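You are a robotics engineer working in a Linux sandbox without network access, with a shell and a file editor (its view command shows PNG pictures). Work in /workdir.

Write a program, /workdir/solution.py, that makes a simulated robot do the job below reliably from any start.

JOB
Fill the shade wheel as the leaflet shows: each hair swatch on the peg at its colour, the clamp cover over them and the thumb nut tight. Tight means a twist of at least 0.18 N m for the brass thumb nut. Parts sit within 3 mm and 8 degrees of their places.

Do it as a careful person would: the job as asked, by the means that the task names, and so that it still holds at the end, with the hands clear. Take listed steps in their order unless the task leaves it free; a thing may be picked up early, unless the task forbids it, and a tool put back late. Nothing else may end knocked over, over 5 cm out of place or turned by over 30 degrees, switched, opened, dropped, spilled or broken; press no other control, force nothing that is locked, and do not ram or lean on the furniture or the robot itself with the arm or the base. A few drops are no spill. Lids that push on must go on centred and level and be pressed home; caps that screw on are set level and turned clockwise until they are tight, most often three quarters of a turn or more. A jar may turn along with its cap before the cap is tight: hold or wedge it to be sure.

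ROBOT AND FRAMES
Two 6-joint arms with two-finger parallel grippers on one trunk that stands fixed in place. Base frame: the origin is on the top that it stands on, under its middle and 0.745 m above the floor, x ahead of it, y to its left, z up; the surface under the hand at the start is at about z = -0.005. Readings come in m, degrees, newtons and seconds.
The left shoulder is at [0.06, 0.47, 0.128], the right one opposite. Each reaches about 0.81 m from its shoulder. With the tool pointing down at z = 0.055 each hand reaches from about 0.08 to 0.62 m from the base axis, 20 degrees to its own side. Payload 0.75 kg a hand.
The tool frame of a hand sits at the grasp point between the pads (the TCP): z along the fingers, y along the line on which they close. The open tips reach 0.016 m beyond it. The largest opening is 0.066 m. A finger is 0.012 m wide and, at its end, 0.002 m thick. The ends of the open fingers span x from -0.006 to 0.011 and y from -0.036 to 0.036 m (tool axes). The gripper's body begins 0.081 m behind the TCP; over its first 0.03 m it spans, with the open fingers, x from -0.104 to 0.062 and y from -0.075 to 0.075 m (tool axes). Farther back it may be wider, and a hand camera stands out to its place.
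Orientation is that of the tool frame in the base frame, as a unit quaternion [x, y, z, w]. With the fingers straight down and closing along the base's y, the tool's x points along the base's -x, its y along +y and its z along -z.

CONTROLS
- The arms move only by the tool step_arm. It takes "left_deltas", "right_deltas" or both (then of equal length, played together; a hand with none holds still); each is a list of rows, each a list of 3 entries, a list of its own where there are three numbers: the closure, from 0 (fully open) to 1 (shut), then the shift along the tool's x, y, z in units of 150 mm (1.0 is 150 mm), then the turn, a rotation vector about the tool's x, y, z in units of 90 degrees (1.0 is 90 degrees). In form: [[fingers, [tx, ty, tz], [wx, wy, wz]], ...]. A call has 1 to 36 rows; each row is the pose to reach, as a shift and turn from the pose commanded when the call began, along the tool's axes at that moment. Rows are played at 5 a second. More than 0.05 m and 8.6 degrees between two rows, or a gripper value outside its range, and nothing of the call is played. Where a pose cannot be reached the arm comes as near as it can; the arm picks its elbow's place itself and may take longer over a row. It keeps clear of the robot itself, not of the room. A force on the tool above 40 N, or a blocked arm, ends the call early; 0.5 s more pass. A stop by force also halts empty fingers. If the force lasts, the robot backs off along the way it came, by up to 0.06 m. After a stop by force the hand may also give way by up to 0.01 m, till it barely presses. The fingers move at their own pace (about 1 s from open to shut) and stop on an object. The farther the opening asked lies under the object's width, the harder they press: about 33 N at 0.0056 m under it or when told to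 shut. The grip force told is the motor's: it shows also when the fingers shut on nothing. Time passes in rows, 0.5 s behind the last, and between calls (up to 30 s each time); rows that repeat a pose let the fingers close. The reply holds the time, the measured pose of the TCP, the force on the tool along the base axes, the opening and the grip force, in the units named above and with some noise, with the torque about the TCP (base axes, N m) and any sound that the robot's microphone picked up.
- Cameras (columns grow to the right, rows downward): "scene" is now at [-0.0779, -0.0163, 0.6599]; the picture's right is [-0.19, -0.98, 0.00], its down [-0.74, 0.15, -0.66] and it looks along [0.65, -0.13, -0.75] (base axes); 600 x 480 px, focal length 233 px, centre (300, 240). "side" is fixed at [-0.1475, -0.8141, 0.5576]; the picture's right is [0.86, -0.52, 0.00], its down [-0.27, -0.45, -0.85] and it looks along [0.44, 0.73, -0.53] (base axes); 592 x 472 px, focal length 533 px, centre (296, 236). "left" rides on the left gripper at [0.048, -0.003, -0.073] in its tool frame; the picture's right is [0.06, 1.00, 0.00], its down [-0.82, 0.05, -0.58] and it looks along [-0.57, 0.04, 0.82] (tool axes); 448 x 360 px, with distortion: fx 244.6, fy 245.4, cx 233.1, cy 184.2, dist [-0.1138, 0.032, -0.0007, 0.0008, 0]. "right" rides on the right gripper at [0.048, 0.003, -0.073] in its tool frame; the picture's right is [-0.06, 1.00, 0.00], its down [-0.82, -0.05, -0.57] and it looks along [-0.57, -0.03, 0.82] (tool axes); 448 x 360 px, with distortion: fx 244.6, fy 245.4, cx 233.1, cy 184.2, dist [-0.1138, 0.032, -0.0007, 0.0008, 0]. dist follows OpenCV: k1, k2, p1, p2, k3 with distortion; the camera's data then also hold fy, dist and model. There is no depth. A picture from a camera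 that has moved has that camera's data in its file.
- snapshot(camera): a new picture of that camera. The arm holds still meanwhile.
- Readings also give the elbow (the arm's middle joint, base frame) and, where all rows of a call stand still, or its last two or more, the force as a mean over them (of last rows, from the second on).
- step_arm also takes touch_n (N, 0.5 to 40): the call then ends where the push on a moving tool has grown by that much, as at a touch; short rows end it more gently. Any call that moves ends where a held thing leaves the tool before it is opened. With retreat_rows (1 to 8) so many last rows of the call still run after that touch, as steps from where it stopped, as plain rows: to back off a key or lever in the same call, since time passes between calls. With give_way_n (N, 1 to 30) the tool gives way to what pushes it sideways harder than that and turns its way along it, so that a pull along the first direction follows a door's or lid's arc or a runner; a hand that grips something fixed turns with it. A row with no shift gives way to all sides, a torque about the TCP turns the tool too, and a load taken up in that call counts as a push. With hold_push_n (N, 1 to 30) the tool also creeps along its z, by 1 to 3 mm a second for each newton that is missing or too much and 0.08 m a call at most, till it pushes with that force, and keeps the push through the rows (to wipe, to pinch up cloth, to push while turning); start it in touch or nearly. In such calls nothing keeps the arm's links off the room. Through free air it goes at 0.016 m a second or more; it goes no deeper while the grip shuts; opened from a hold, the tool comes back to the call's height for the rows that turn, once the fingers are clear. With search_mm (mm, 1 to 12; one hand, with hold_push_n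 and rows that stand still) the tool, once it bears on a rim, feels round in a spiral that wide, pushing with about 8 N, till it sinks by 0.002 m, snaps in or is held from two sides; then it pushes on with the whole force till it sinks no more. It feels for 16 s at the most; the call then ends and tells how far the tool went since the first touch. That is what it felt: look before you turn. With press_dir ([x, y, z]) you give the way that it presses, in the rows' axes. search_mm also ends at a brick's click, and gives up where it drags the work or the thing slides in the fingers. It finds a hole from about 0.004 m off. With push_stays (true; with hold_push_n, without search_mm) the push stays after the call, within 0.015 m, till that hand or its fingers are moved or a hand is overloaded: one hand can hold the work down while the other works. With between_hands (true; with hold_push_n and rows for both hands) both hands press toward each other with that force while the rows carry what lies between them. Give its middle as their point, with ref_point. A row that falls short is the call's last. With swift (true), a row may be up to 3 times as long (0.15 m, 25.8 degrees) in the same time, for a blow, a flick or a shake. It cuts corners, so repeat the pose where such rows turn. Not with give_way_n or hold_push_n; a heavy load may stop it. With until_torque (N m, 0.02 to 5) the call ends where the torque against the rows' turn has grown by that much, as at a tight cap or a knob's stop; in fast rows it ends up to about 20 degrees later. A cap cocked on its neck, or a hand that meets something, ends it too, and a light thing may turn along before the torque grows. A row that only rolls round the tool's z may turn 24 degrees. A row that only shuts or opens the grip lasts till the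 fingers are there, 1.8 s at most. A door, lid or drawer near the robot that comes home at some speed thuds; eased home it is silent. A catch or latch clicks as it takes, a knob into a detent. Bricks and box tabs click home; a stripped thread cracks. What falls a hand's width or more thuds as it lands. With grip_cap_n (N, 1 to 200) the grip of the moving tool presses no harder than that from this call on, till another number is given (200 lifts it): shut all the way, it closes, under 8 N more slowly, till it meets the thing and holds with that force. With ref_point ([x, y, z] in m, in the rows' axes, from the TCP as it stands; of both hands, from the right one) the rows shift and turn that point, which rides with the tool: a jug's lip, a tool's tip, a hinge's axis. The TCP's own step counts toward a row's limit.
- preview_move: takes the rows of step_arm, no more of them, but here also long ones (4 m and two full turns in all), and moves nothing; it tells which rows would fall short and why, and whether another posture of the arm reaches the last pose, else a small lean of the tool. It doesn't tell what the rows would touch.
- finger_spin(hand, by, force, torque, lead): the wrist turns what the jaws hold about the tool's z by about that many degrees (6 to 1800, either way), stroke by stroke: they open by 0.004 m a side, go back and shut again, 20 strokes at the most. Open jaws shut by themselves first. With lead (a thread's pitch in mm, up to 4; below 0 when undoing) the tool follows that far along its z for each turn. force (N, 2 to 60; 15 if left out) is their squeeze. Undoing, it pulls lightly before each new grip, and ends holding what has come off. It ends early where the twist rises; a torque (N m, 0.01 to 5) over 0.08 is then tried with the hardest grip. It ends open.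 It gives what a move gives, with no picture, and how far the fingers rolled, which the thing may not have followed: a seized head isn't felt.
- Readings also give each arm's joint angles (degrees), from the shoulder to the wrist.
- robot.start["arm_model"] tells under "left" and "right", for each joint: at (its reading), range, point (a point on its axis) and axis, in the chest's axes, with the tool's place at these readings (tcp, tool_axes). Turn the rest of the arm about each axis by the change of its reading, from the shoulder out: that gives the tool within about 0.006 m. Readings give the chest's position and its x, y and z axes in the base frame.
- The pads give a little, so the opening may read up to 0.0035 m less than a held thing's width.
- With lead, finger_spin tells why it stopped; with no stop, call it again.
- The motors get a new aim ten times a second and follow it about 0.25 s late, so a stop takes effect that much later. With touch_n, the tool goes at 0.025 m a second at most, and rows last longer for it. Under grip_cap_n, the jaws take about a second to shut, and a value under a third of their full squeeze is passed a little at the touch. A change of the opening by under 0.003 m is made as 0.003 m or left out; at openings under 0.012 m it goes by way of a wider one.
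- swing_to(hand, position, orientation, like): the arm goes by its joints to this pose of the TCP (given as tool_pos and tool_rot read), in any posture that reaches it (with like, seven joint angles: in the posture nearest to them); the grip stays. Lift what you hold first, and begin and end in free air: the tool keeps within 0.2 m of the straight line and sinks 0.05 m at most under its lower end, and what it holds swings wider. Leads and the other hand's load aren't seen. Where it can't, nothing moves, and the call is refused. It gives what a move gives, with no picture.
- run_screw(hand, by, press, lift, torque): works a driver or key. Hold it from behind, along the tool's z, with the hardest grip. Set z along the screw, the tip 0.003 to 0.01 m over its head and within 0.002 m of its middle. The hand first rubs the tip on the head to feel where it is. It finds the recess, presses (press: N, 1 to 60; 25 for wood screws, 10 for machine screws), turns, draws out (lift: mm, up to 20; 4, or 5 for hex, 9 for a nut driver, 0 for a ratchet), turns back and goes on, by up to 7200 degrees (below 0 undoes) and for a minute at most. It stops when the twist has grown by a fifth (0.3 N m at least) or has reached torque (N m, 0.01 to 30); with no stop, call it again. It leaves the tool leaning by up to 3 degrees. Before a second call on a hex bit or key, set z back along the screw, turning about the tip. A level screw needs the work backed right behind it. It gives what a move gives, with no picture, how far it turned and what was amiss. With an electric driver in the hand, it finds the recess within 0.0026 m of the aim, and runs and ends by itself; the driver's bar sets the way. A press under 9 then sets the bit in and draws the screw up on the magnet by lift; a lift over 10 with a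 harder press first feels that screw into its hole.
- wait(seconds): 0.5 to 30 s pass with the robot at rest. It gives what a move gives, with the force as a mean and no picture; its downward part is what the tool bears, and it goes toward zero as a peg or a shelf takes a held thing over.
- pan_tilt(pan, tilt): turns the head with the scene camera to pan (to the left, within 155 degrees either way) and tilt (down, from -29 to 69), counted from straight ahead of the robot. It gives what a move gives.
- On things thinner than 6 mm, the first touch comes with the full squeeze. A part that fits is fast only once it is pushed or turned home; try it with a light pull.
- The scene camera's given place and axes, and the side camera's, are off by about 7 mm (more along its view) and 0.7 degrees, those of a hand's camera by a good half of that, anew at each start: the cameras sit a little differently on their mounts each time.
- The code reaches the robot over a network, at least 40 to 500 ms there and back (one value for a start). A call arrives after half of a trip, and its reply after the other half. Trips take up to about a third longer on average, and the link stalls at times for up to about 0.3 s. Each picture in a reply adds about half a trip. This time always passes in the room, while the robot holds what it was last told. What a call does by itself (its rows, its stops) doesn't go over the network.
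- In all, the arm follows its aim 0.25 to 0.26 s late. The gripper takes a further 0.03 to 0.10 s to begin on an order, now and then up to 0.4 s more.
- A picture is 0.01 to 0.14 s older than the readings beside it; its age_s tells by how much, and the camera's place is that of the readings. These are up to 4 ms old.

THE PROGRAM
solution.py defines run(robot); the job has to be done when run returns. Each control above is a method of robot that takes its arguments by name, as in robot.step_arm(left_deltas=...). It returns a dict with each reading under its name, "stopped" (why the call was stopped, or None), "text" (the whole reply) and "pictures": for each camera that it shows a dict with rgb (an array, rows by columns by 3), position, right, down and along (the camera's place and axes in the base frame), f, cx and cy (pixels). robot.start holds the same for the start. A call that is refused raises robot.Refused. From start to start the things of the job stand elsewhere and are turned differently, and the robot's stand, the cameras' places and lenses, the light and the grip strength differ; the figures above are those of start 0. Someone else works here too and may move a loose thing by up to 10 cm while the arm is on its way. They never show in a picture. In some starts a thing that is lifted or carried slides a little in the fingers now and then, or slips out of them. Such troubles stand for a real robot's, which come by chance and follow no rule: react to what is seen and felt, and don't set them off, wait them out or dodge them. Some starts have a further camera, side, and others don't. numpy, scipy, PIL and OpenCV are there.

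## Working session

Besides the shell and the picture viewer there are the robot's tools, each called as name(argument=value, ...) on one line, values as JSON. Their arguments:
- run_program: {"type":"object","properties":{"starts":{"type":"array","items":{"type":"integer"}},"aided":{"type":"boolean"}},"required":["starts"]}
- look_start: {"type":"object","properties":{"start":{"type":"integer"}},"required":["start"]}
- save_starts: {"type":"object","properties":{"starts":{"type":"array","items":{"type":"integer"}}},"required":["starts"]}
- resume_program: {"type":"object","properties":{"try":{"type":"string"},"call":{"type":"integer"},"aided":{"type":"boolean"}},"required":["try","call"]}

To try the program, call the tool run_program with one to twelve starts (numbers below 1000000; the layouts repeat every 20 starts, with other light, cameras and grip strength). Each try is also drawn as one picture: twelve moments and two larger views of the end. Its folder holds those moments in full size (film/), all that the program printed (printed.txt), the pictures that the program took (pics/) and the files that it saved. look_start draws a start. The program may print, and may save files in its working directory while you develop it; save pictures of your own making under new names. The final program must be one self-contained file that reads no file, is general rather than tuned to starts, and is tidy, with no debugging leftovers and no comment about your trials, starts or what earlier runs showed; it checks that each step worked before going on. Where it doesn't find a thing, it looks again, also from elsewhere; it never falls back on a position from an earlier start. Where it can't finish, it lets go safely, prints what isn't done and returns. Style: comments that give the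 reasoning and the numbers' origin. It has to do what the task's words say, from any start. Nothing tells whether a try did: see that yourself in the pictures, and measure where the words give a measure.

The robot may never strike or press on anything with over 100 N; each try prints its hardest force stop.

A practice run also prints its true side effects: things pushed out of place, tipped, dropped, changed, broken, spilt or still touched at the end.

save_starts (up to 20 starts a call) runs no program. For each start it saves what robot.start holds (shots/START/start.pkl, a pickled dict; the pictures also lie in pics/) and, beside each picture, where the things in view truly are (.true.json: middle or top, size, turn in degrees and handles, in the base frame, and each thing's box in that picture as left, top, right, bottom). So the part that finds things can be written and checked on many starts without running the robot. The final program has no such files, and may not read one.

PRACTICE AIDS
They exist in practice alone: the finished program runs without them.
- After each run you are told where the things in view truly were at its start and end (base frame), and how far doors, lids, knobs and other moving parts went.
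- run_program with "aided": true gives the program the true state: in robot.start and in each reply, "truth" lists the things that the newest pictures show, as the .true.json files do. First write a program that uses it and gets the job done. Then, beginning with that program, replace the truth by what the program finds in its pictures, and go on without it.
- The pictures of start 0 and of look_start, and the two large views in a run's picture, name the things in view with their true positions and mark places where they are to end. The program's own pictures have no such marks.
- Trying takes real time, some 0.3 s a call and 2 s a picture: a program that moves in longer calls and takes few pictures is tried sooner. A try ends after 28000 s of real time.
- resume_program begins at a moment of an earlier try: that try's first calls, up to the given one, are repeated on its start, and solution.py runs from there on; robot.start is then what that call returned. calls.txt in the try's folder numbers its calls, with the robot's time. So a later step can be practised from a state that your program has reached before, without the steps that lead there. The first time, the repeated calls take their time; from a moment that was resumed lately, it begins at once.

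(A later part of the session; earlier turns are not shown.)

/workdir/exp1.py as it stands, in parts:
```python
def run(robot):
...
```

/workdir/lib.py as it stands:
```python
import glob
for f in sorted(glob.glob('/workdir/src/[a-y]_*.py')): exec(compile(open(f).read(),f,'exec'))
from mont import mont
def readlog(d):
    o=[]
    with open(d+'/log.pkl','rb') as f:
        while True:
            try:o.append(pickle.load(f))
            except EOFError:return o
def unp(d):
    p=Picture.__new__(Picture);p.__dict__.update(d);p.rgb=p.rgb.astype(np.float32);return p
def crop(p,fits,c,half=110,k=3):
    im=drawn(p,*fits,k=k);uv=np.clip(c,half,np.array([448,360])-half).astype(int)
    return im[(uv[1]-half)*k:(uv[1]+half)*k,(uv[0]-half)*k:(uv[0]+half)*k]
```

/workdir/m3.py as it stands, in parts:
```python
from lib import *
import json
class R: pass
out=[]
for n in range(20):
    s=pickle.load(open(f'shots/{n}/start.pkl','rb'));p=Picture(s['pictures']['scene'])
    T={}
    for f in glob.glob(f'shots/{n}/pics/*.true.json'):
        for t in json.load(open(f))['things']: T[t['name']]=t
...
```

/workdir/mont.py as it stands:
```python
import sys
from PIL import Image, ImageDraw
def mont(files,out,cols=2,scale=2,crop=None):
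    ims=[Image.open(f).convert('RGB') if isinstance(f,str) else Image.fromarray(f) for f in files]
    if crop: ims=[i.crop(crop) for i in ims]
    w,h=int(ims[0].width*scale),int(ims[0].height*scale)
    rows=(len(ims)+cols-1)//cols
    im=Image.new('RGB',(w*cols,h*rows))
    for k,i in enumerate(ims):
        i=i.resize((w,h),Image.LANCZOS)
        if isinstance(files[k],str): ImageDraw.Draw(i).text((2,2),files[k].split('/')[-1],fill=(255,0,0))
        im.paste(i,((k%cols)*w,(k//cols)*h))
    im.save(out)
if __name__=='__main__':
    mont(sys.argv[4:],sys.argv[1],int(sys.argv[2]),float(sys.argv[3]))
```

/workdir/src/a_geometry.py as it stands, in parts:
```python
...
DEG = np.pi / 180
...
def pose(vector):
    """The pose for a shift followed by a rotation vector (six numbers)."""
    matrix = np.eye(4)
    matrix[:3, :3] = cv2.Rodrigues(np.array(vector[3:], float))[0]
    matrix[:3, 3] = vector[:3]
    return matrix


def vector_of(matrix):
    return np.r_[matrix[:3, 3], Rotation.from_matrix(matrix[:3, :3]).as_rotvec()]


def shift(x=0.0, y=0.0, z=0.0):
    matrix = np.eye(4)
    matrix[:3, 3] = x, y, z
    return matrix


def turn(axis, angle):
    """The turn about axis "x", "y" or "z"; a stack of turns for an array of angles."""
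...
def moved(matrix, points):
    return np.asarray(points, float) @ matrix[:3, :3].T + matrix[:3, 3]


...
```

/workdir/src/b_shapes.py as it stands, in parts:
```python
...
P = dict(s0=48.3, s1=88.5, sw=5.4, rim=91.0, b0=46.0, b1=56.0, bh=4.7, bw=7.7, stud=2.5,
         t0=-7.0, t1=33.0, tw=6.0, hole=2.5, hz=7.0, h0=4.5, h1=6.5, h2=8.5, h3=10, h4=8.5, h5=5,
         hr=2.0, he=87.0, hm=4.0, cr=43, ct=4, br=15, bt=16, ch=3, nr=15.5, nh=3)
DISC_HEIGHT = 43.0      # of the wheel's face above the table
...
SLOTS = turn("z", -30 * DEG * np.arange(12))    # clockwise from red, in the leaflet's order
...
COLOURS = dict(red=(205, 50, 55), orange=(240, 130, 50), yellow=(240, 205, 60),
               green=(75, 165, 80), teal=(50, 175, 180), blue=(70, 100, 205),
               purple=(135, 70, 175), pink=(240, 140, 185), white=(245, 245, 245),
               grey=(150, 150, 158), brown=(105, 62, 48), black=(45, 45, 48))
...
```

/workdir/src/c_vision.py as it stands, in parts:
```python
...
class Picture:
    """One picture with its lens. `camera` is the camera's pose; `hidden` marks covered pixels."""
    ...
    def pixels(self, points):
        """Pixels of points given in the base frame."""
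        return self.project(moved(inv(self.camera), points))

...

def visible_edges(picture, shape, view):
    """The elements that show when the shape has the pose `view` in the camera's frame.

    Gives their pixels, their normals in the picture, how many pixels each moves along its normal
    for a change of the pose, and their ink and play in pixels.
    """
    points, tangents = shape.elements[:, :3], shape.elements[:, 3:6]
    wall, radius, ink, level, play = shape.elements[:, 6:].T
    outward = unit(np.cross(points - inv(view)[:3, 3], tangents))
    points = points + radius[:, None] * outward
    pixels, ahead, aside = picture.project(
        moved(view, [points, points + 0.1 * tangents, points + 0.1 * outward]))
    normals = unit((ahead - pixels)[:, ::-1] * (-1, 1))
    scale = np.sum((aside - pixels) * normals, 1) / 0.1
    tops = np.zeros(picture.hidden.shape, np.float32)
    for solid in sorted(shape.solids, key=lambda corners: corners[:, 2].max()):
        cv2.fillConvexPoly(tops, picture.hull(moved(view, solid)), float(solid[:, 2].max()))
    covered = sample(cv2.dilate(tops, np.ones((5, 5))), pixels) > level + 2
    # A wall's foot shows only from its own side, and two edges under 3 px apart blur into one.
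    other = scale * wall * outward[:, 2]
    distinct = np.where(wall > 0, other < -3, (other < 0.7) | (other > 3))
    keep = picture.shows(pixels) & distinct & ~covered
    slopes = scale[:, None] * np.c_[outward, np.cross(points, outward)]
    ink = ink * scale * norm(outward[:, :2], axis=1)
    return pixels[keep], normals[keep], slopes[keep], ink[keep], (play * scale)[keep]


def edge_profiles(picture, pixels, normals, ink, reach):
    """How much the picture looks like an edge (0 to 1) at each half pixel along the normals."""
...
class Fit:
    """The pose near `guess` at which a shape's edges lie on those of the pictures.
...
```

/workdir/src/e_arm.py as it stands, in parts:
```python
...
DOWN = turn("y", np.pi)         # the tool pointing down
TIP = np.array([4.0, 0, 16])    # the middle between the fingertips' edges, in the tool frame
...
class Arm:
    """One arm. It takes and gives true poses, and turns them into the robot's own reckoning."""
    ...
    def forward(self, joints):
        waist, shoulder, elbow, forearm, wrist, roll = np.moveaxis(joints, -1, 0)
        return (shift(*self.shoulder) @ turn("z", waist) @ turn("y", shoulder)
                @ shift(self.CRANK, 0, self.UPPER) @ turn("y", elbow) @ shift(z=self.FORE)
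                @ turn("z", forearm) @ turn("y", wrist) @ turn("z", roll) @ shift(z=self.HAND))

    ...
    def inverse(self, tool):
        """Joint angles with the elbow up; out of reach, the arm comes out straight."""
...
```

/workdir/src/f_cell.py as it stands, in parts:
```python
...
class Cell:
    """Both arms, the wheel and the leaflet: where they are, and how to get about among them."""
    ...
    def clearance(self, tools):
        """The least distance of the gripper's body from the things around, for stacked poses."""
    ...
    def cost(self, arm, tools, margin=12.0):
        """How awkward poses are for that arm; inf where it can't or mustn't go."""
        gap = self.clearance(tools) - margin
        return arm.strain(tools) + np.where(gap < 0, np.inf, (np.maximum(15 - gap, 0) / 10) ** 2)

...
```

View /workdir/v/a.png

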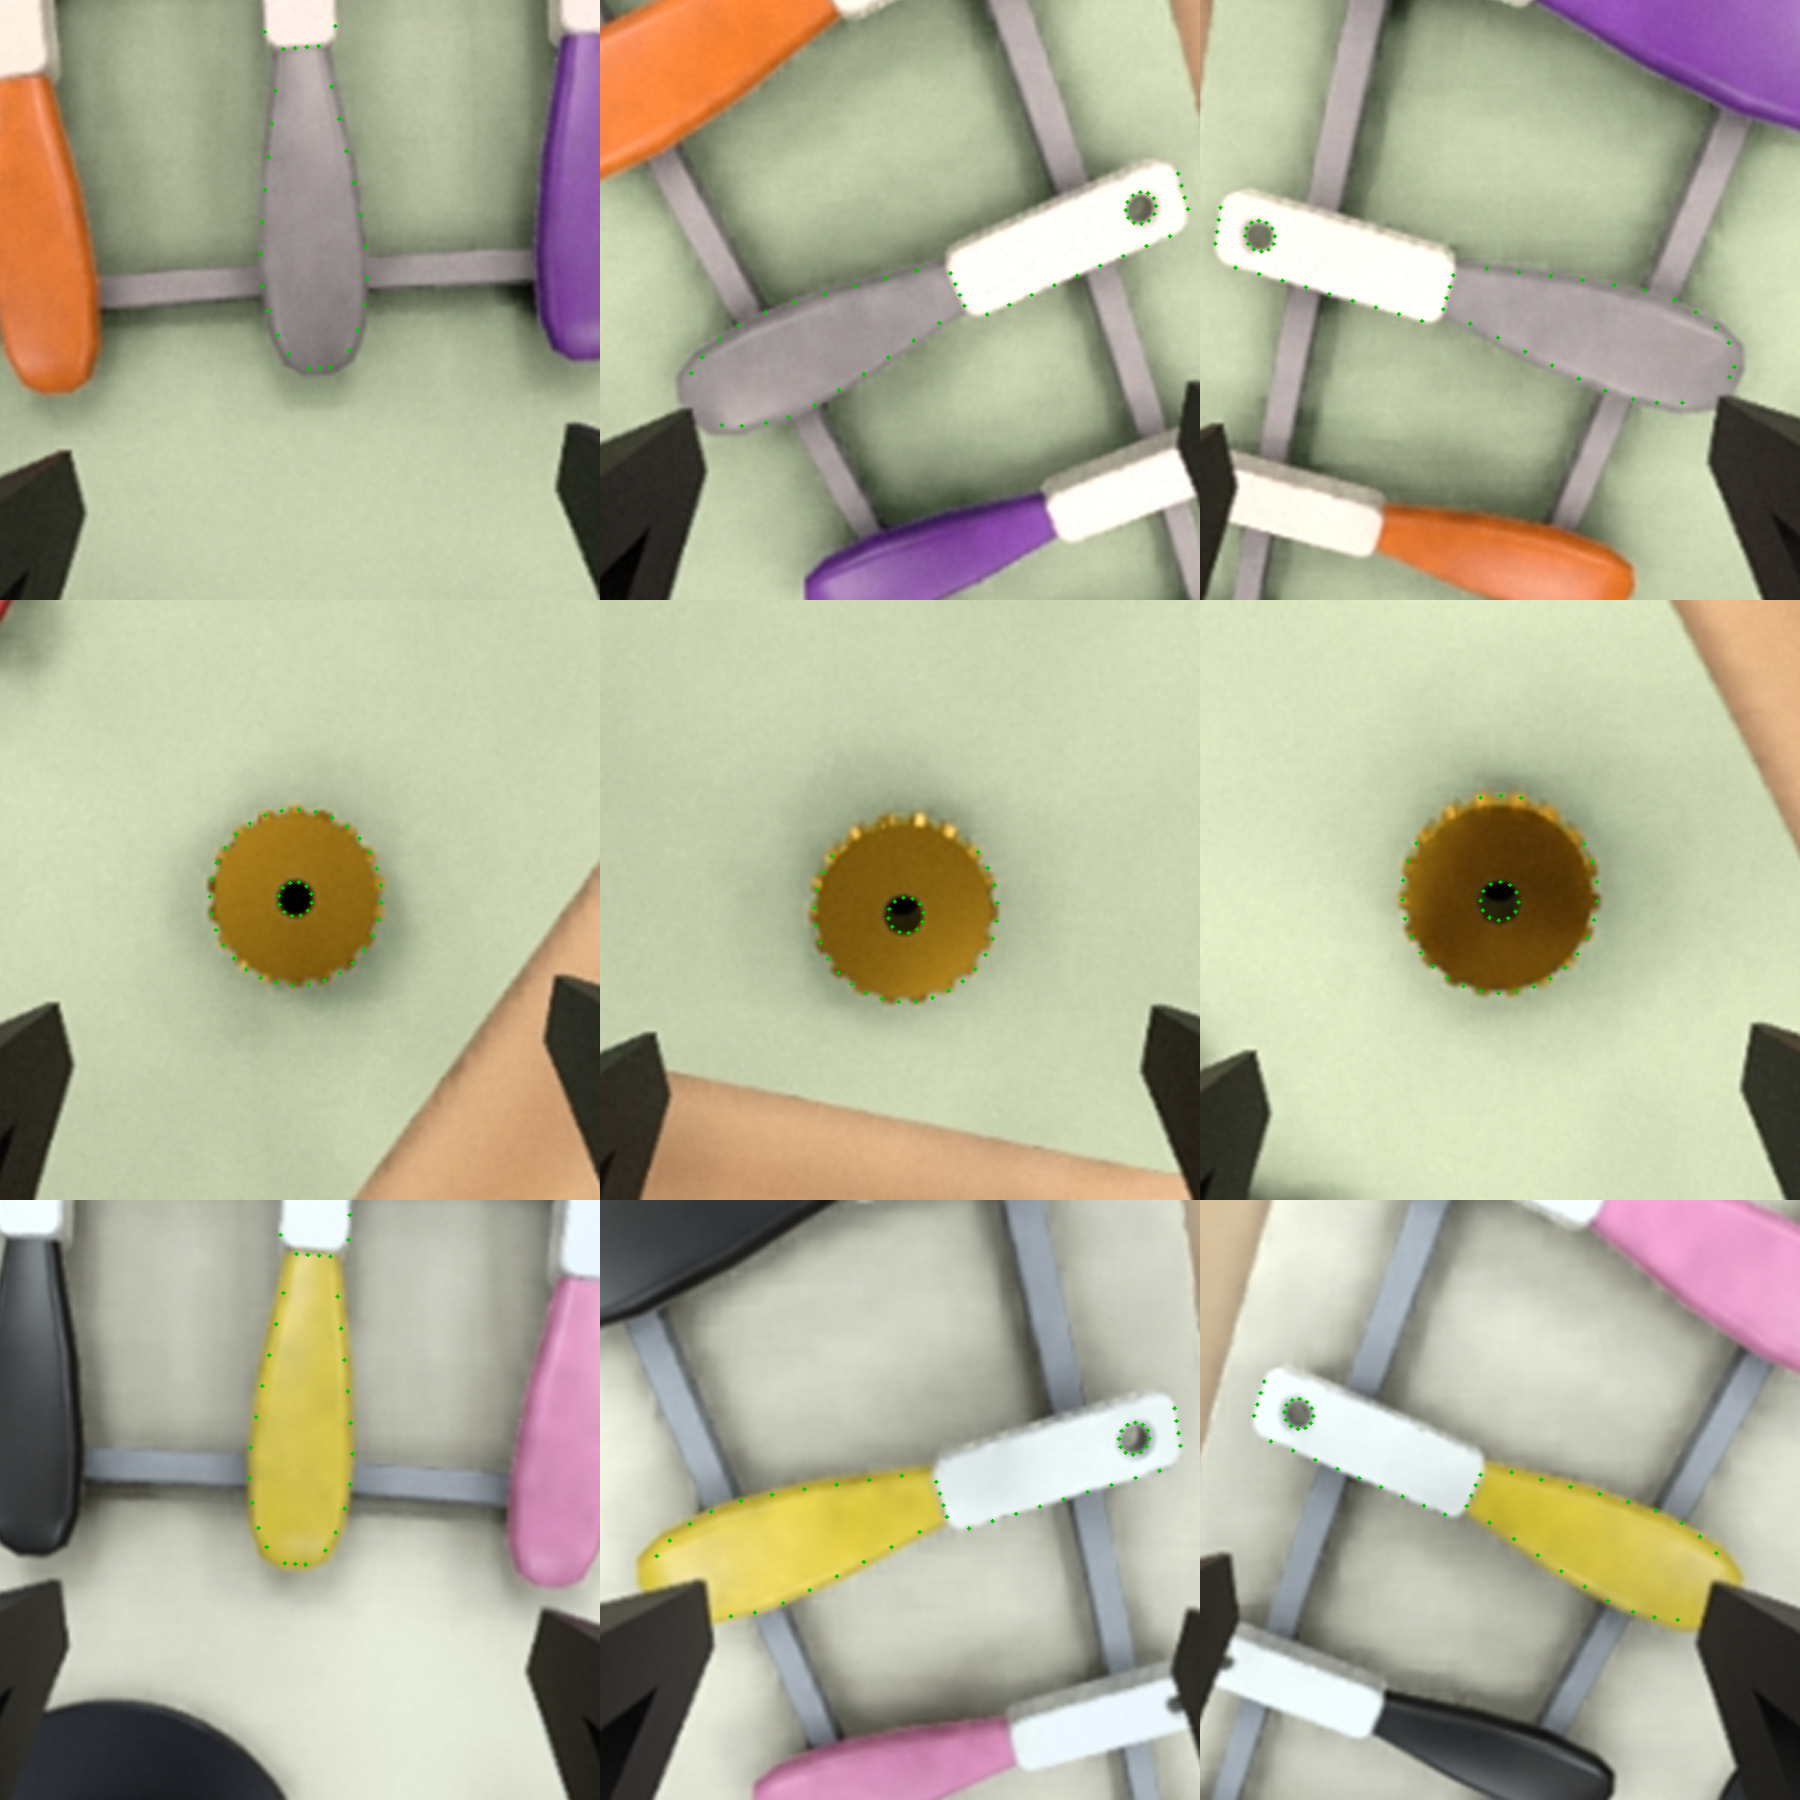

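View /workdir/v/b.png

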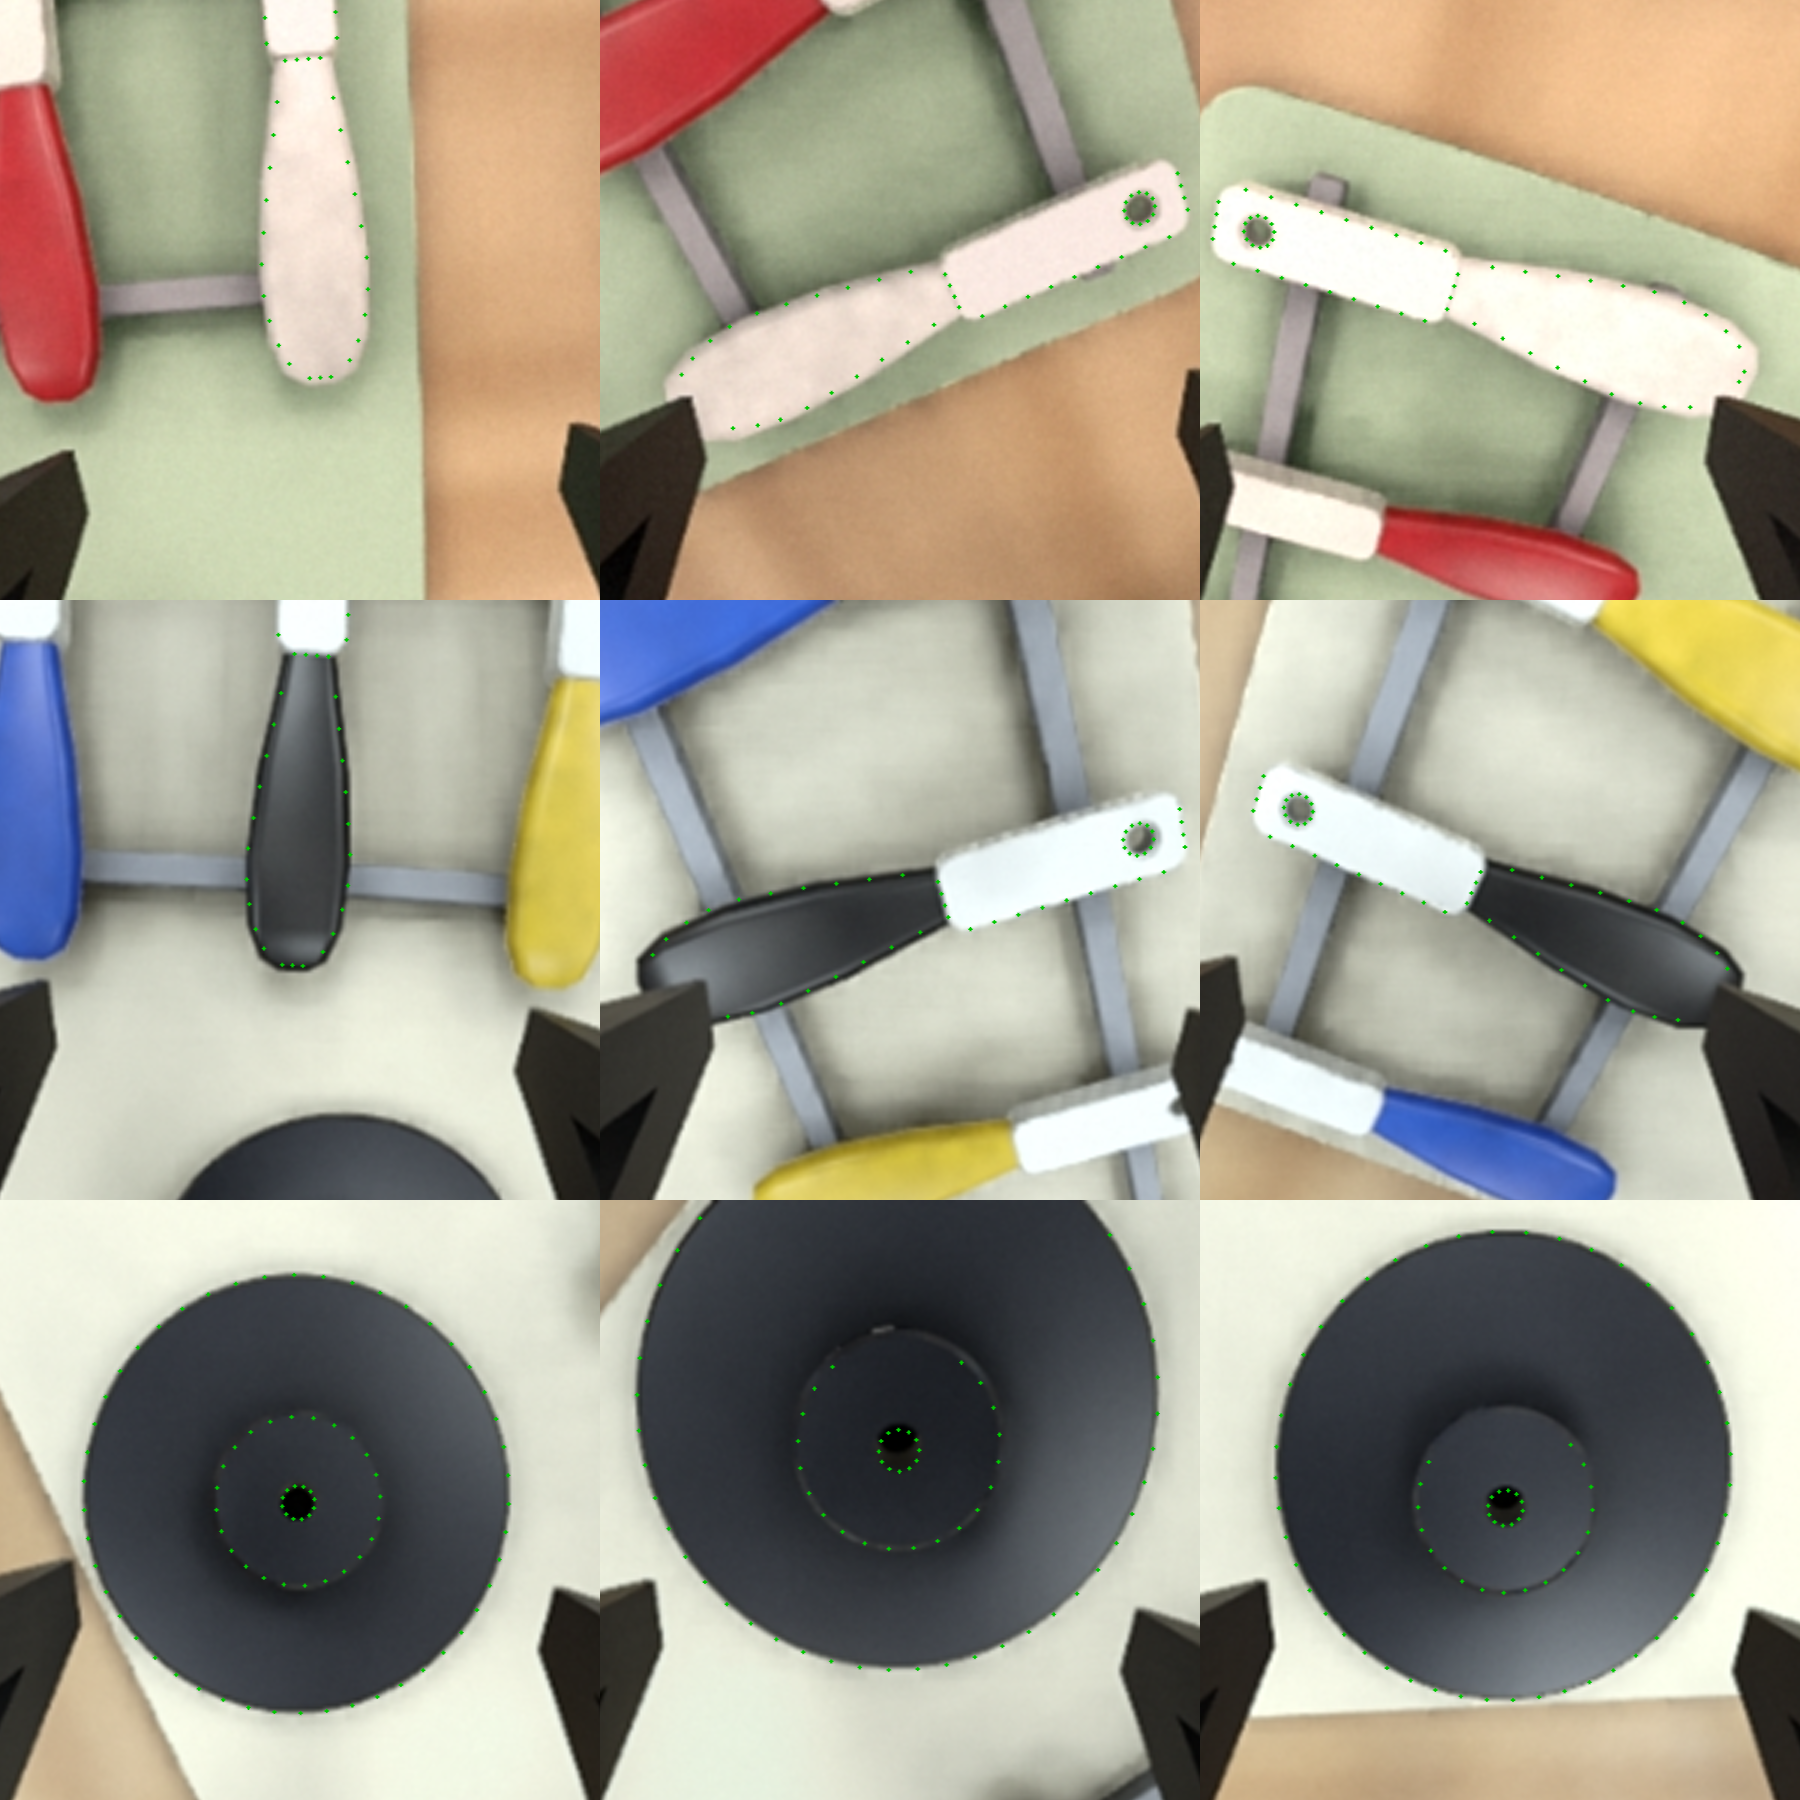

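```bash
cd /workdir && cat > mfit.py <<'EOF'
from lib import *
import lib,inspect
src=inspect.getsource(visible_edges).replace('def visible_edges(picture, shape, view)','def ve(picture, shape, view, fast=False)').replace('    tops = np','    if fast: return pixels\n    tops = np').replace('return pixels[keep],','return keep, pixels[keep],')
exec(src)
def bundle(mk,keys,groups,reaches=(5,4,3,2,2),psig=2.0):
    # groups: [pictures, pose, prior pose, spread, (mount)]
    x0=np.array([P[k] for k in keys],float)
    for reach in reaches:
        sh=mk();shs=[]
        for k in keys:
            P[k]+=0.02;shs.append(mk());P[k]-=0.02
        n=len(keys);G=[]
        for g in groups:
            A=[];b=[];w=[]
            for p in g[0]:
                v=inv(g[4] if len(g)>4 else p.camera)@g[1];keep,px,nr,sl,ink,play=ve(p,sh,v)
                if not keep.any(): continue
                pr=edge_profiles(p,px,nr,ink,reach);st=np.arange(-2*reach,2*reach+1)/2
                c=np.argmax((pr*(1-0.3*(st/reach)**2))[:,1:-1],1)+1;i=np.arange(len(c));a,m,z=pr[i,c-1],pr[i,c],pr[i,c+1]
                b.append(st[c]+np.clip(0.5*(a-z)/np.minimum(a-2*m+z,-1e-9),-1,1)/2);w.append(m>0.4)
                A.append(np.c_[np.stack([((ve(p,s,v,True)[keep]-px)*nr).sum(1)/0.02 for s in shs],1),sl])
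            G.append((np.vstack(A),np.concatenate(b),np.concatenate(w)))
        x=np.zeros(n+6*len(G))
        for it in range(6):
            H=np.zeros((len(x),)*2);r=np.zeros(len(x));H[:n,:n]=np.eye(n)/psig**2;r[:n]=(x0-[P[k] for k in keys])/psig**2;res=[]
            for j,((A,b,w),g) in enumerate(zip(G,groups)):
                ix=np.r_[:n,n+6*j:n+6*j+6];e=b-A@x[ix];ww=w/0.16/(1+(e/(0.3*reach))**2);res.append(e[w])
                H[np.ix_(ix,ix)]+=(A.T*ww)@A;r[ix]+=(A.T*ww)@b;s=np.array(g[3])**-2.
                H[ix[n:],ix[n:]]+=s;r[ix[n:]]-=s*vector_of(inv(g[2])@g[1])
            x=np.linalg.solve(H,r)
        for k,d in zip(keys,x):P[k]+=d
        for j,g in enumerate(groups):g[1]=g[1]@pose(x[n+6*j:n+6*j+6])
    sd=np.sqrt(np.diag(inv(H)))
    print('res',np.median(abs(np.concatenate(res))),', '.join('%s=%.2f(%.2f)'%(k,P[k],s) for k,s in zip(keys,sd)))
EOF
cat > m5.py <<'EOF'
from mfit import *
G=dict(swatch=[],cover=[],nut=[])
class R:pass
for run in('009_start0','009_start3'):
    out,W,L,A,T=pickle.load(open('runs/'+run+'/data.pkl','rb'))
    for n,h,S,ps,t in out:
        if S is not None: G[n.split()[-1]].append([[unp(p) for p in ps],S,S,(3,3,0.7,.2*DEG,.2*DEG,2*DEG)])
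    if run[-1]=='0':
        r=R();r.start=pickle.load(open('shots/0/start.pkl','rb'));old=[]
        for e in pickle.load(open('runs/003_start0/log.pkl','rb')):
            if e[0]=='snap':
                a=Arm(r,e[1]);p=Picture(e[2]['pictures'][e[1]]);p.camera=a.forward(a.inverse(p.camera@inv(a.mount))+A[e[1]][0])@A[e[1]][1]
                p.hidden=[o for o in out if o[1]==e[1]][0][3][0]['hidden'];old.append(p)
        t=T['red hair swatch'];S=shift(265,-307,8.2)@turn('z',-7*DEG)@shift(-41)
        G['swatch'].append([old[7:10],S,S,(3,3,0.7,.2*DEG,.2*DEG,2*DEG)])
        G['nut'][0][0]+=old[7:9]+old[10:11];G['cover'][0][0]+=old[11:14]
P.update(he=88,t0=-6.5)
ims=[]
for k,mk,keys in(('swatch',swatch_shape,'t0 t1 tw hole hz h0 h1 h2 h3 h4 h5 hr he hm'),('cover',cover_shape,'cr ct br bt ch'),('nut',nut_shape,'nr nh')):
    for g in G[k]: g[1]=Fit(mk(),g[0],g[1],g[3]).pose
    bundle(mk,keys.split(),G[k])
    for g in G[k]:
        print(vector_of(inv(g[2])@g[1])/U, np.array([vector_of(inv(g[1])@Fit(mk(),[p],g[1],(2,2,3,.2*DEG,.2*DEG,DEG)).pose)[2] for p in g[0]]))
    g=G[k][4 if k=='swatch' else 0];F=Fit(mk(),g[0],g[1],g[3])
    ims+=[crop(p,[F],p.pixels(moved(g[1],[40*(k=='swatch'),0,0])),110 if k!='nut' else 50,5) for p in g[0][-3:]]
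mont(ims,'v/a.png',3,0.5)
pickle.dump(G,open('groups1.pkl','wb'))
EOF
python3 m5.py
```

```text
Traceback (most recent call last):
  File "/workdir/m5.py", line 20, in <module>
    for g in G[k]: g[1]=Fit(mk(),g[0],g[1],g[3]).pose
                        ~~~^^^^^^^^^^^^^^^^^^^^^
  File "/workdir/src/c_vision.py", line 109, in __init__
    slopes = self.measure(1)[0]
             ~~~~~~~~~~~~~~~^^^
IndexError: list index out of range
```

View /workdir/v/a.png

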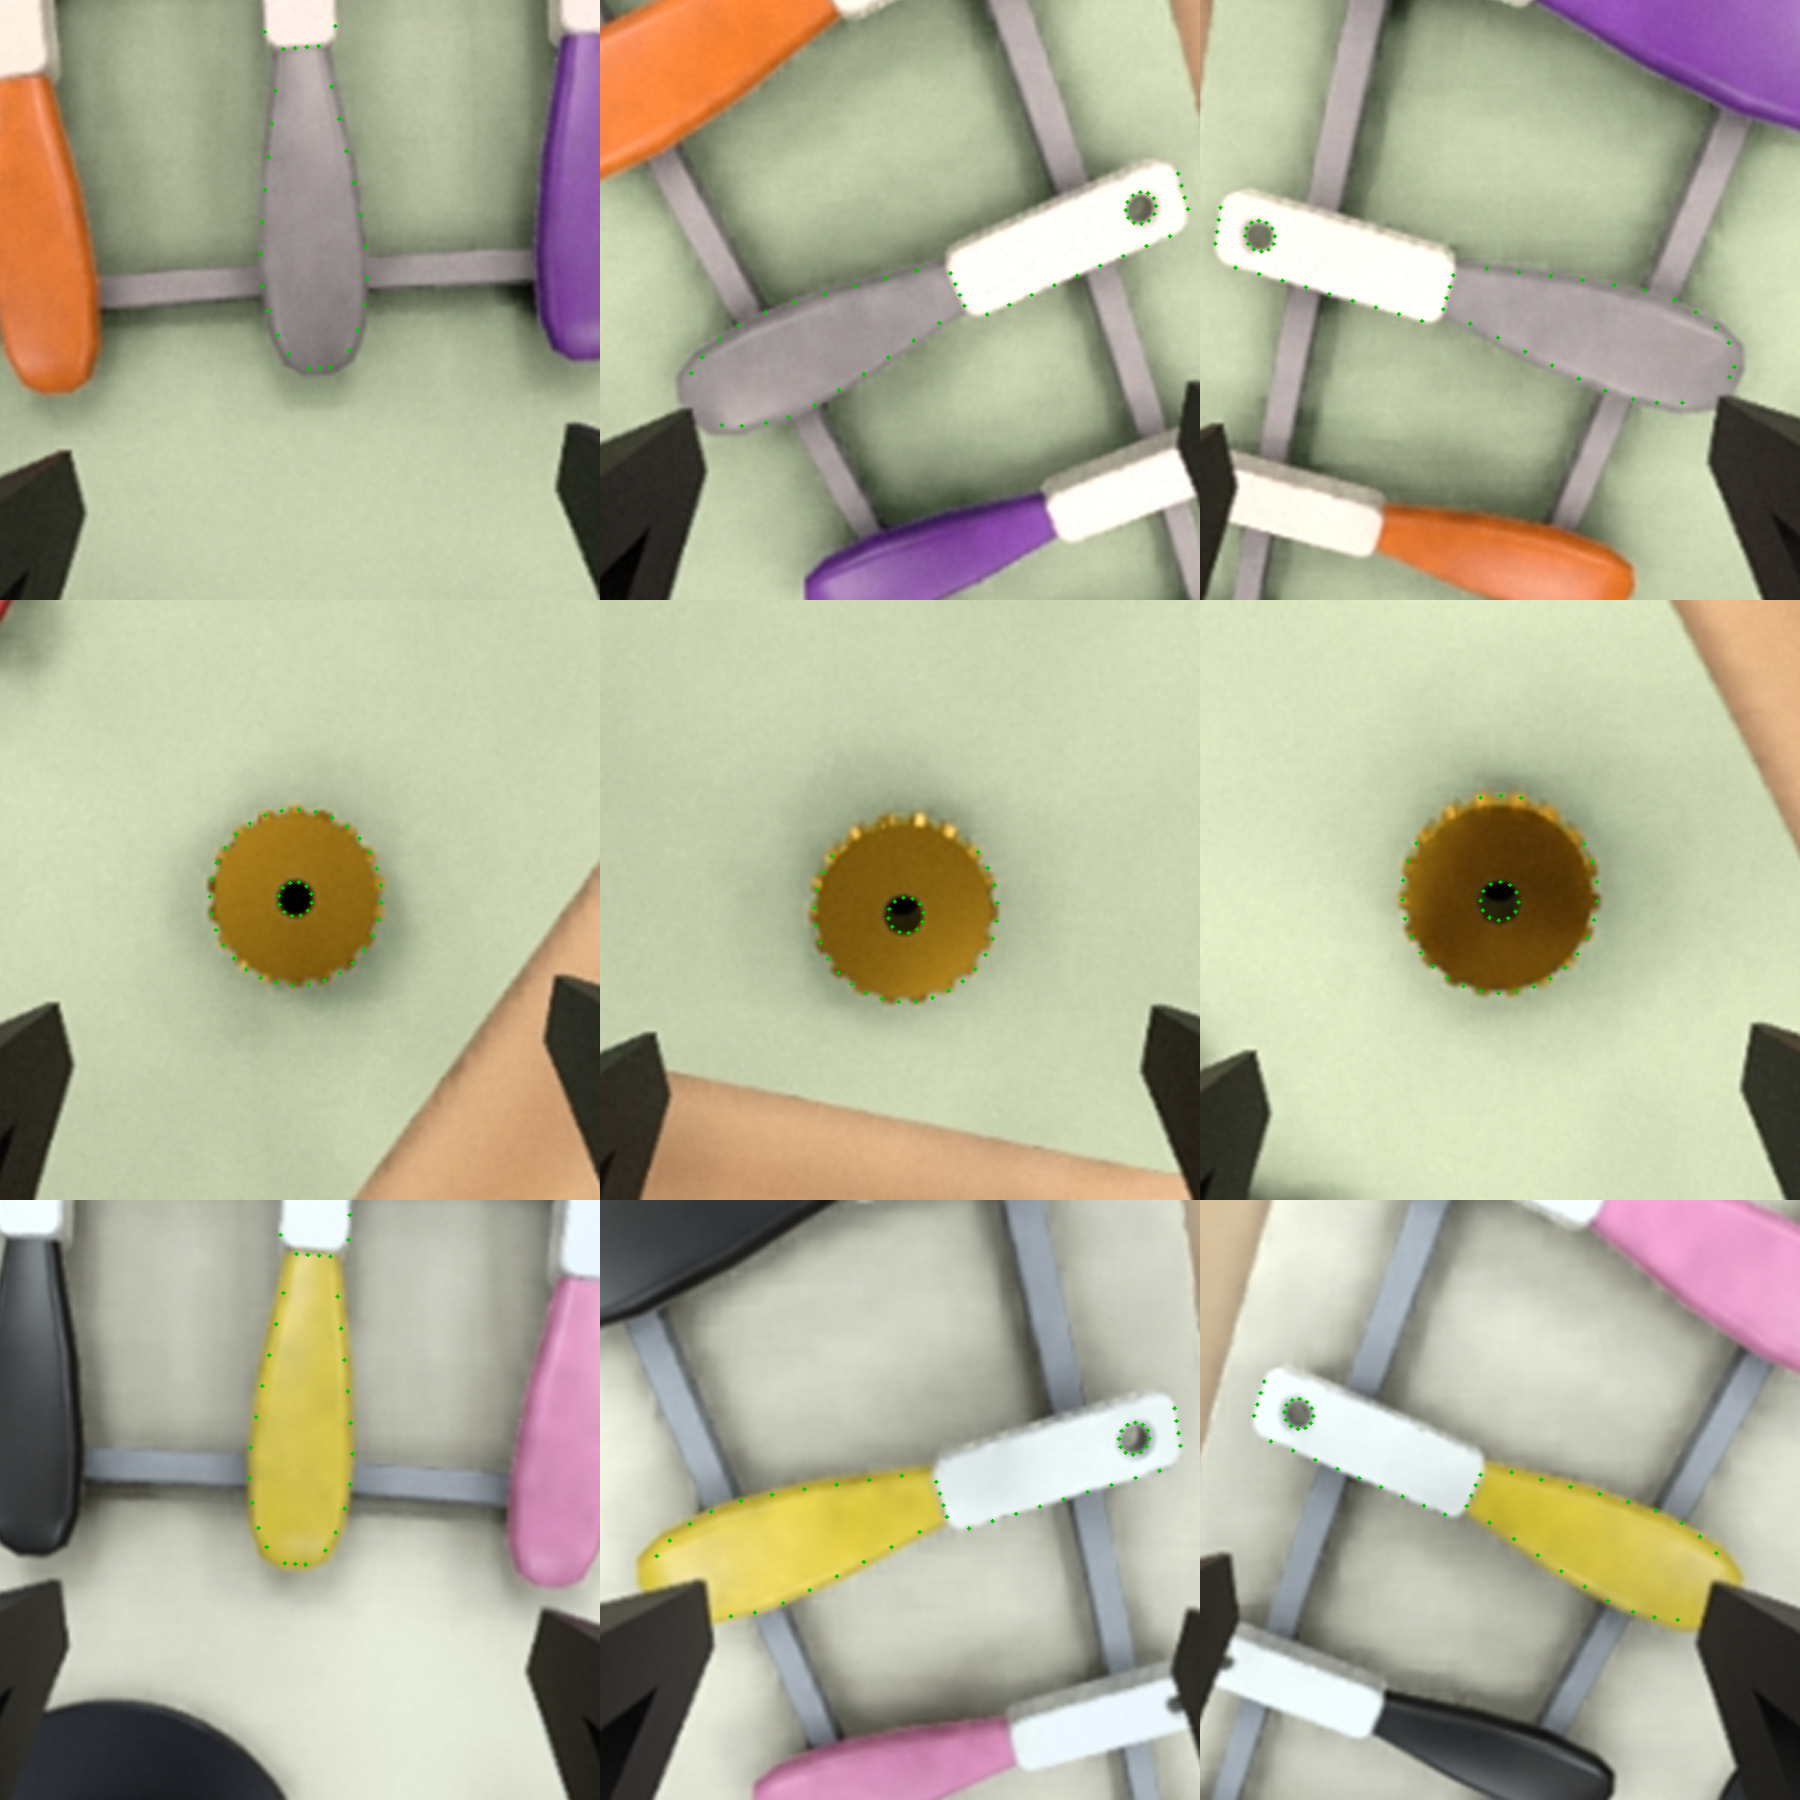

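```bash
cd /workdir && python3 - <<'EOF'
s=open('m5.py').read()
a=s.index("        for e in pickle.load");b=s.index("        t=T['red")
s=s[:a]+'''        import json
        old=[None]*7
        for f in '023_right 026_right 029_right 033_right 037_left 039_left 041_left'.split():
            d=json.load(open('runs/003_start0/pics/'+f+'.json'));d['rgb']=cv2.imread('runs/003_start0/pics/'+f+'.png')[...,::-1].copy();h=f[4:]
            a=Arm(r,h);p=Picture(d);p.camera=a.forward(a.inverse(p.camera@inv(a.mount))+A[h][0])@A[h][1]
            p.hidden=[o for o in out if o[1]==h][0][3][0]['hidden'];old.append(p)
'''+s[b:]
open('m5.py','w').write(s)
EOF
python3 m5.py || cat runs/003_start0/pics/023_right.json
```

```text
res 0.2582440626958757 t0=-6.80(0.04), t1=33.03(0.04), tw=5.85(0.02), hole=2.31(0.01), hz=6.90(0.09), h0=5.27(0.05), h1=7.48(0.04), h2=9.15(0.04), h3=9.73(0.04), h4=9.28(0.04), h5=6.79(0.07), hr=4.62(0.24), he=88.11(0.05), hm=4.35(0.09)
[-2.14  0.51 -1.87 -0.04 -0.10 -0.00] [ 2.35 -0.40  0.57]
[-2.87  0.41 -0.88 -0.00 -0.13 -0.03] [ 1.24 -0.16  0.35]
[ 0.55  0.78 -2.37  0.03  0.18  0.25] [2.41 0.69 1.06]
[ 0.40  0.98 -1.80  0.01 -0.10  0.14] [0.57 0.36 0.72]
[-1.75 -0.21 -1.32  0.14  0.03 -0.05] [ 0.33  0.15 -0.11]
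[-0.97  1.11 -2.28  0.01  0.22  0.33] [2.60 0.41 0.83]
[ 0.05  0.65 -1.58 -0.03 -0.17 -0.40] [1.60 0.54 0.43]
[-4.18 -0.12 -1.89  0.03  0.07  0.75] [ 0.18 -0.55 -0.21]
[-4.27 -0.19 -1.25  0.00 -0.06  0.79] [-1.22 -0.94 -0.30]
res 0.35621148817586024 cr=43.40(0.02), ct=0.31(0.88), br=16.29(0.03), bt=14.13(0.44), ch=3.16(0.03)
[ 0.48 -1.23 -0.15 -0.45  0.01  0.00] [ 0.14  0.32  0.06 -0.77 -0.12  0.94]
[ 1.48  3.55 -1.10  0.19  0.14 -0.00] [-0.22 -0.01]
res 0.5180969088629968 nr=15.53(0.02), nh=3.12(0.02)
[-0.37 -1.12 -0.79  0.22 -0.33  0.00] [-1.72 -0.71 -2.20  2.07  1.19  1.03]
[-1.32  1.05 -1.76  0.03  0.04  0.00] [-0.83  1.37  0.09]
```

```bash
cd /workdir && python3 - <<'EOF'
s=open('src/b_shapes.py').read()
s=s.replace("t0=-7.0, t1=33.0, tw=6.0, hole=2.5, hz=7.0, h0=4.5, h1=6.5, h2=8.5, h3=10, h4=8.5, h5=5,","t0=-6.8, t1=33.0, tw=5.85, hole=2.3, hz=6.9, h0=5.3, h1=7.5, h2=9.15, h3=9.7, h4=9.3, h5=6.8,")
s=s.replace("hr=2.0, he=87.0, hm=4.0, cr=43, ct=4, br=15, bt=16, ch=3, nr=15.5, nh=3","hr=3.8, he=88.0, hm=4.3, cr=43.1, ct=3, br=16, bt=15.5, ch=3.1, nr=15.5, nh=3.1")
open('src/b_shapes.py','w').write(s)
EOF
cat > m6.py <<'EOF'
from lib import *
class R: pass
def tp(t,table):
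    sw='swatch' in t['name']
    return shift(t['centre'][0]*1000,t['centre'][1]*1000,table+(13 if sw else 6))@turn('z',t['yaw']*DEG)@shift(-40.5*sw)
for n,(s,T,L) in enumerate(pickle.load(open('layouts.pkl','rb'))):
    r=R();r.start=s;c=Cell(r);w=T['shade wheel stand']
    c.wheel=shift(w['centre'][0]*1000,w['centre'][1]*1000,w['foot_top_z'][0]*1000+43)@turn('z',(w['yaw']+90)*DEG);c.leaflet=L
    opts=[(f,t) for f in(0,1) for t in range(-25,36,5)]
    G=np.array([shift(28,0,3)@turn('z',f*np.pi)@turn('y',t*DEG)@DOWN@shift(*-TIP) for f,t in opts])
    pen=np.array([3*f+((t-5)/18)**2 for f,t in opts]);o=[]
    for k,col in enumerate(COLOURS):
        S=tp(T[col+' hair swatch'],c.table);D=c.wheel@SLOTS[k]@shift(36);a=c.arms[int(S[1,3]<0)];b=c.arms[int(S[1,3]>0)]
        cs=lambda a,S:np.maximum(c.cost(a,S@G,8),c.cost(a,shift(z=20)@S@G))
        x=cs(a,S)+cs(a,D)+pen;y=cs(b,D)+pen;i=x.argmin();j=y.argmin()
        o.append('%s%d:%.0f'%('F'*opts[i][0],opts[i][1],x[i]) if x[i]<4 else '[%s%d:%.0f>%s%d:%.0f]'%('F'*opts[i][0],opts[i][1],x[i],'F'*opts[j][0],opts[j][1],y[j]))
    N=np.array([shift(*c.wheel[:3,3])@shift(z=35+5+5+16)@turn('z',y*DEG)@DOWN for y in range(0,360,15)])
    print(n,' '.join(o),'nut',[round(c.cost(a,N).min(),1) for a in c.arms],(c.clearance(shift(z=-15)@N)<10).sum())
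EOF
python3 m6.py; python3 -c "
from lib import *
o=[e[3][0]['rgb'] for r in ('0','3') for e in pickle.load(open('runs/009_start'+r+'/data.pkl','rb'))[0] if e[0]=='survey']
mont(o,'v/a.png',2,1.4)"
```

```text
0 5:0 5:0 25:2 5:0 5:0 5:2 5:0 -20:3 5:0 5:0 -20:3 -15:3 nut [np.float64(inf), np.float64(0.0)] 0
1 5:0 5:0 5:0 -10:1 5:0 5:0 -15:1 -15:3 5:0 5:0 -15:3 -10:2 nut [np.float64(1.4), np.float64(0.2)] 0
2 5:0 5:0 5:0 5:0 10:0 -15:3 5:0 -20:3 5:0 25:2 -15:3 10:1 nut [np.float64(1.8), np.float64(0.0)] 0
3 5:0 10:0 [-25:inf>5:0] 5:0 15:1 10:0 5:0 20:1 5:0 5:0 [-25:inf>5:0] [F35:10>5:0] nut [np.float64(inf), np.float64(0.0)] 0
4 5:0 5:0 5:1 5:0 5:0 10:0 -5:0 10:0 0:0 5:0 -20:3 -20:3 nut [np.float64(1.7), np.float64(0.0)] 0
5 -15:2 -15:2 -5:2 -10:1 [-25:inf>5:0] -20:3 5:0 -10:2 5:0 5:0 5:0 10:0 nut [np.float64(1.4), np.float64(0.3)] 0
6 -10:2 0:1 0:0 5:0 5:0 5:0 5:0 5:0 -10:2 -15:2 5:0 5:0 nut [np.float64(0.0), np.float64(0.5)] 0
7 -10:1 -15:2 5:0 -15:2 [F10:5>-10:1] -20:2 5:0 -20:2 20:2 5:0 5:0 5:0 nut [np.float64(1.1), np.float64(0.2)] 0
8 5:0 F15:3 0:1 5:0 5:0 15:1 -10:1 5:0 -10:1 -5:1 -15:2 -15:2 nut [np.float64(0.5), np.float64(0.0)] 0
9 5:0 5:1 5:0 -20:3 5:0 5:0 -20:3 0:0 10:0 5:0 0:0 5:0 nut [np.float64(0.0), np.float64(inf)] 0
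10 -15:2 -10:2 0:0 -5:1 -10:1 -10:1 5:0 0:0 5:0 5:0 5:0 10:0 nut [np.float64(0.0), np.float64(0.4)] 0
11 0:0 5:0 [-25:inf>5:0] 5:0 [-25:inf>10:0] [-25:inf>5:0] 5:0 10:0 5:0 -5:0 20:1 [-25:inf>-5:0] nut [np.float64(inf), np.float64(0.0)] 0
12 -10:2 5:0 -10:1 5:0 5:0 5:0 5:0 5:0 -20:3 -20:2 5:0 0:0 nut [np.float64(0.0), np.float64(1.3)] 0
13 5:0 0:0 10:1 -10:1 5:0 0:1 0:0 -15:2 5:0 5:0 -5:1 5:0 nut [np.float64(0.3), np.float64(0.0)] 0
14 0:0 5:0 -15:1 5:0 -10:1 -5:1 5:0 5:0 5:0 0:0 5:0 5:0 nut [np.float64(0.1), np.float64(0.0)] 0
15 5:0 0:0 5:0 0:0 -10:2 -15:2 5:0 -15:2 15:1 5:0 5:0 5:0 nut [np.float64(0.8), np.float64(0.0)] 0
16 5:0 5:0 -15:1 [-25:inf>-10:1] 0:1 0:0 5:0 5:0 0:0 -5:0 5:0 -5:1 nut [np.float64(0.1), np.float64(0.0)] 0
17 -10:1 5:0 -10:1 5:0 -5:1 5:0 5:0 5:0 -10:1 -15:2 5:0 5:0 nut [np.float64(0.0), np.float64(0.4)] 0
18 5:0 15:1 0:1 5:0 5:0 15:1 0:0 5:0 0:0 5:0 -15:2 -20:2 nut [np.float64(0.9), np.float64(0.0)] 0
19 -10:1 -10:1 -10:2 0:0 -20:3 -20:3 5:0 -10:2 5:0 5:0 5:0 5:0 nut [np.float64(1.6), np.float64(0.0)] 0
```

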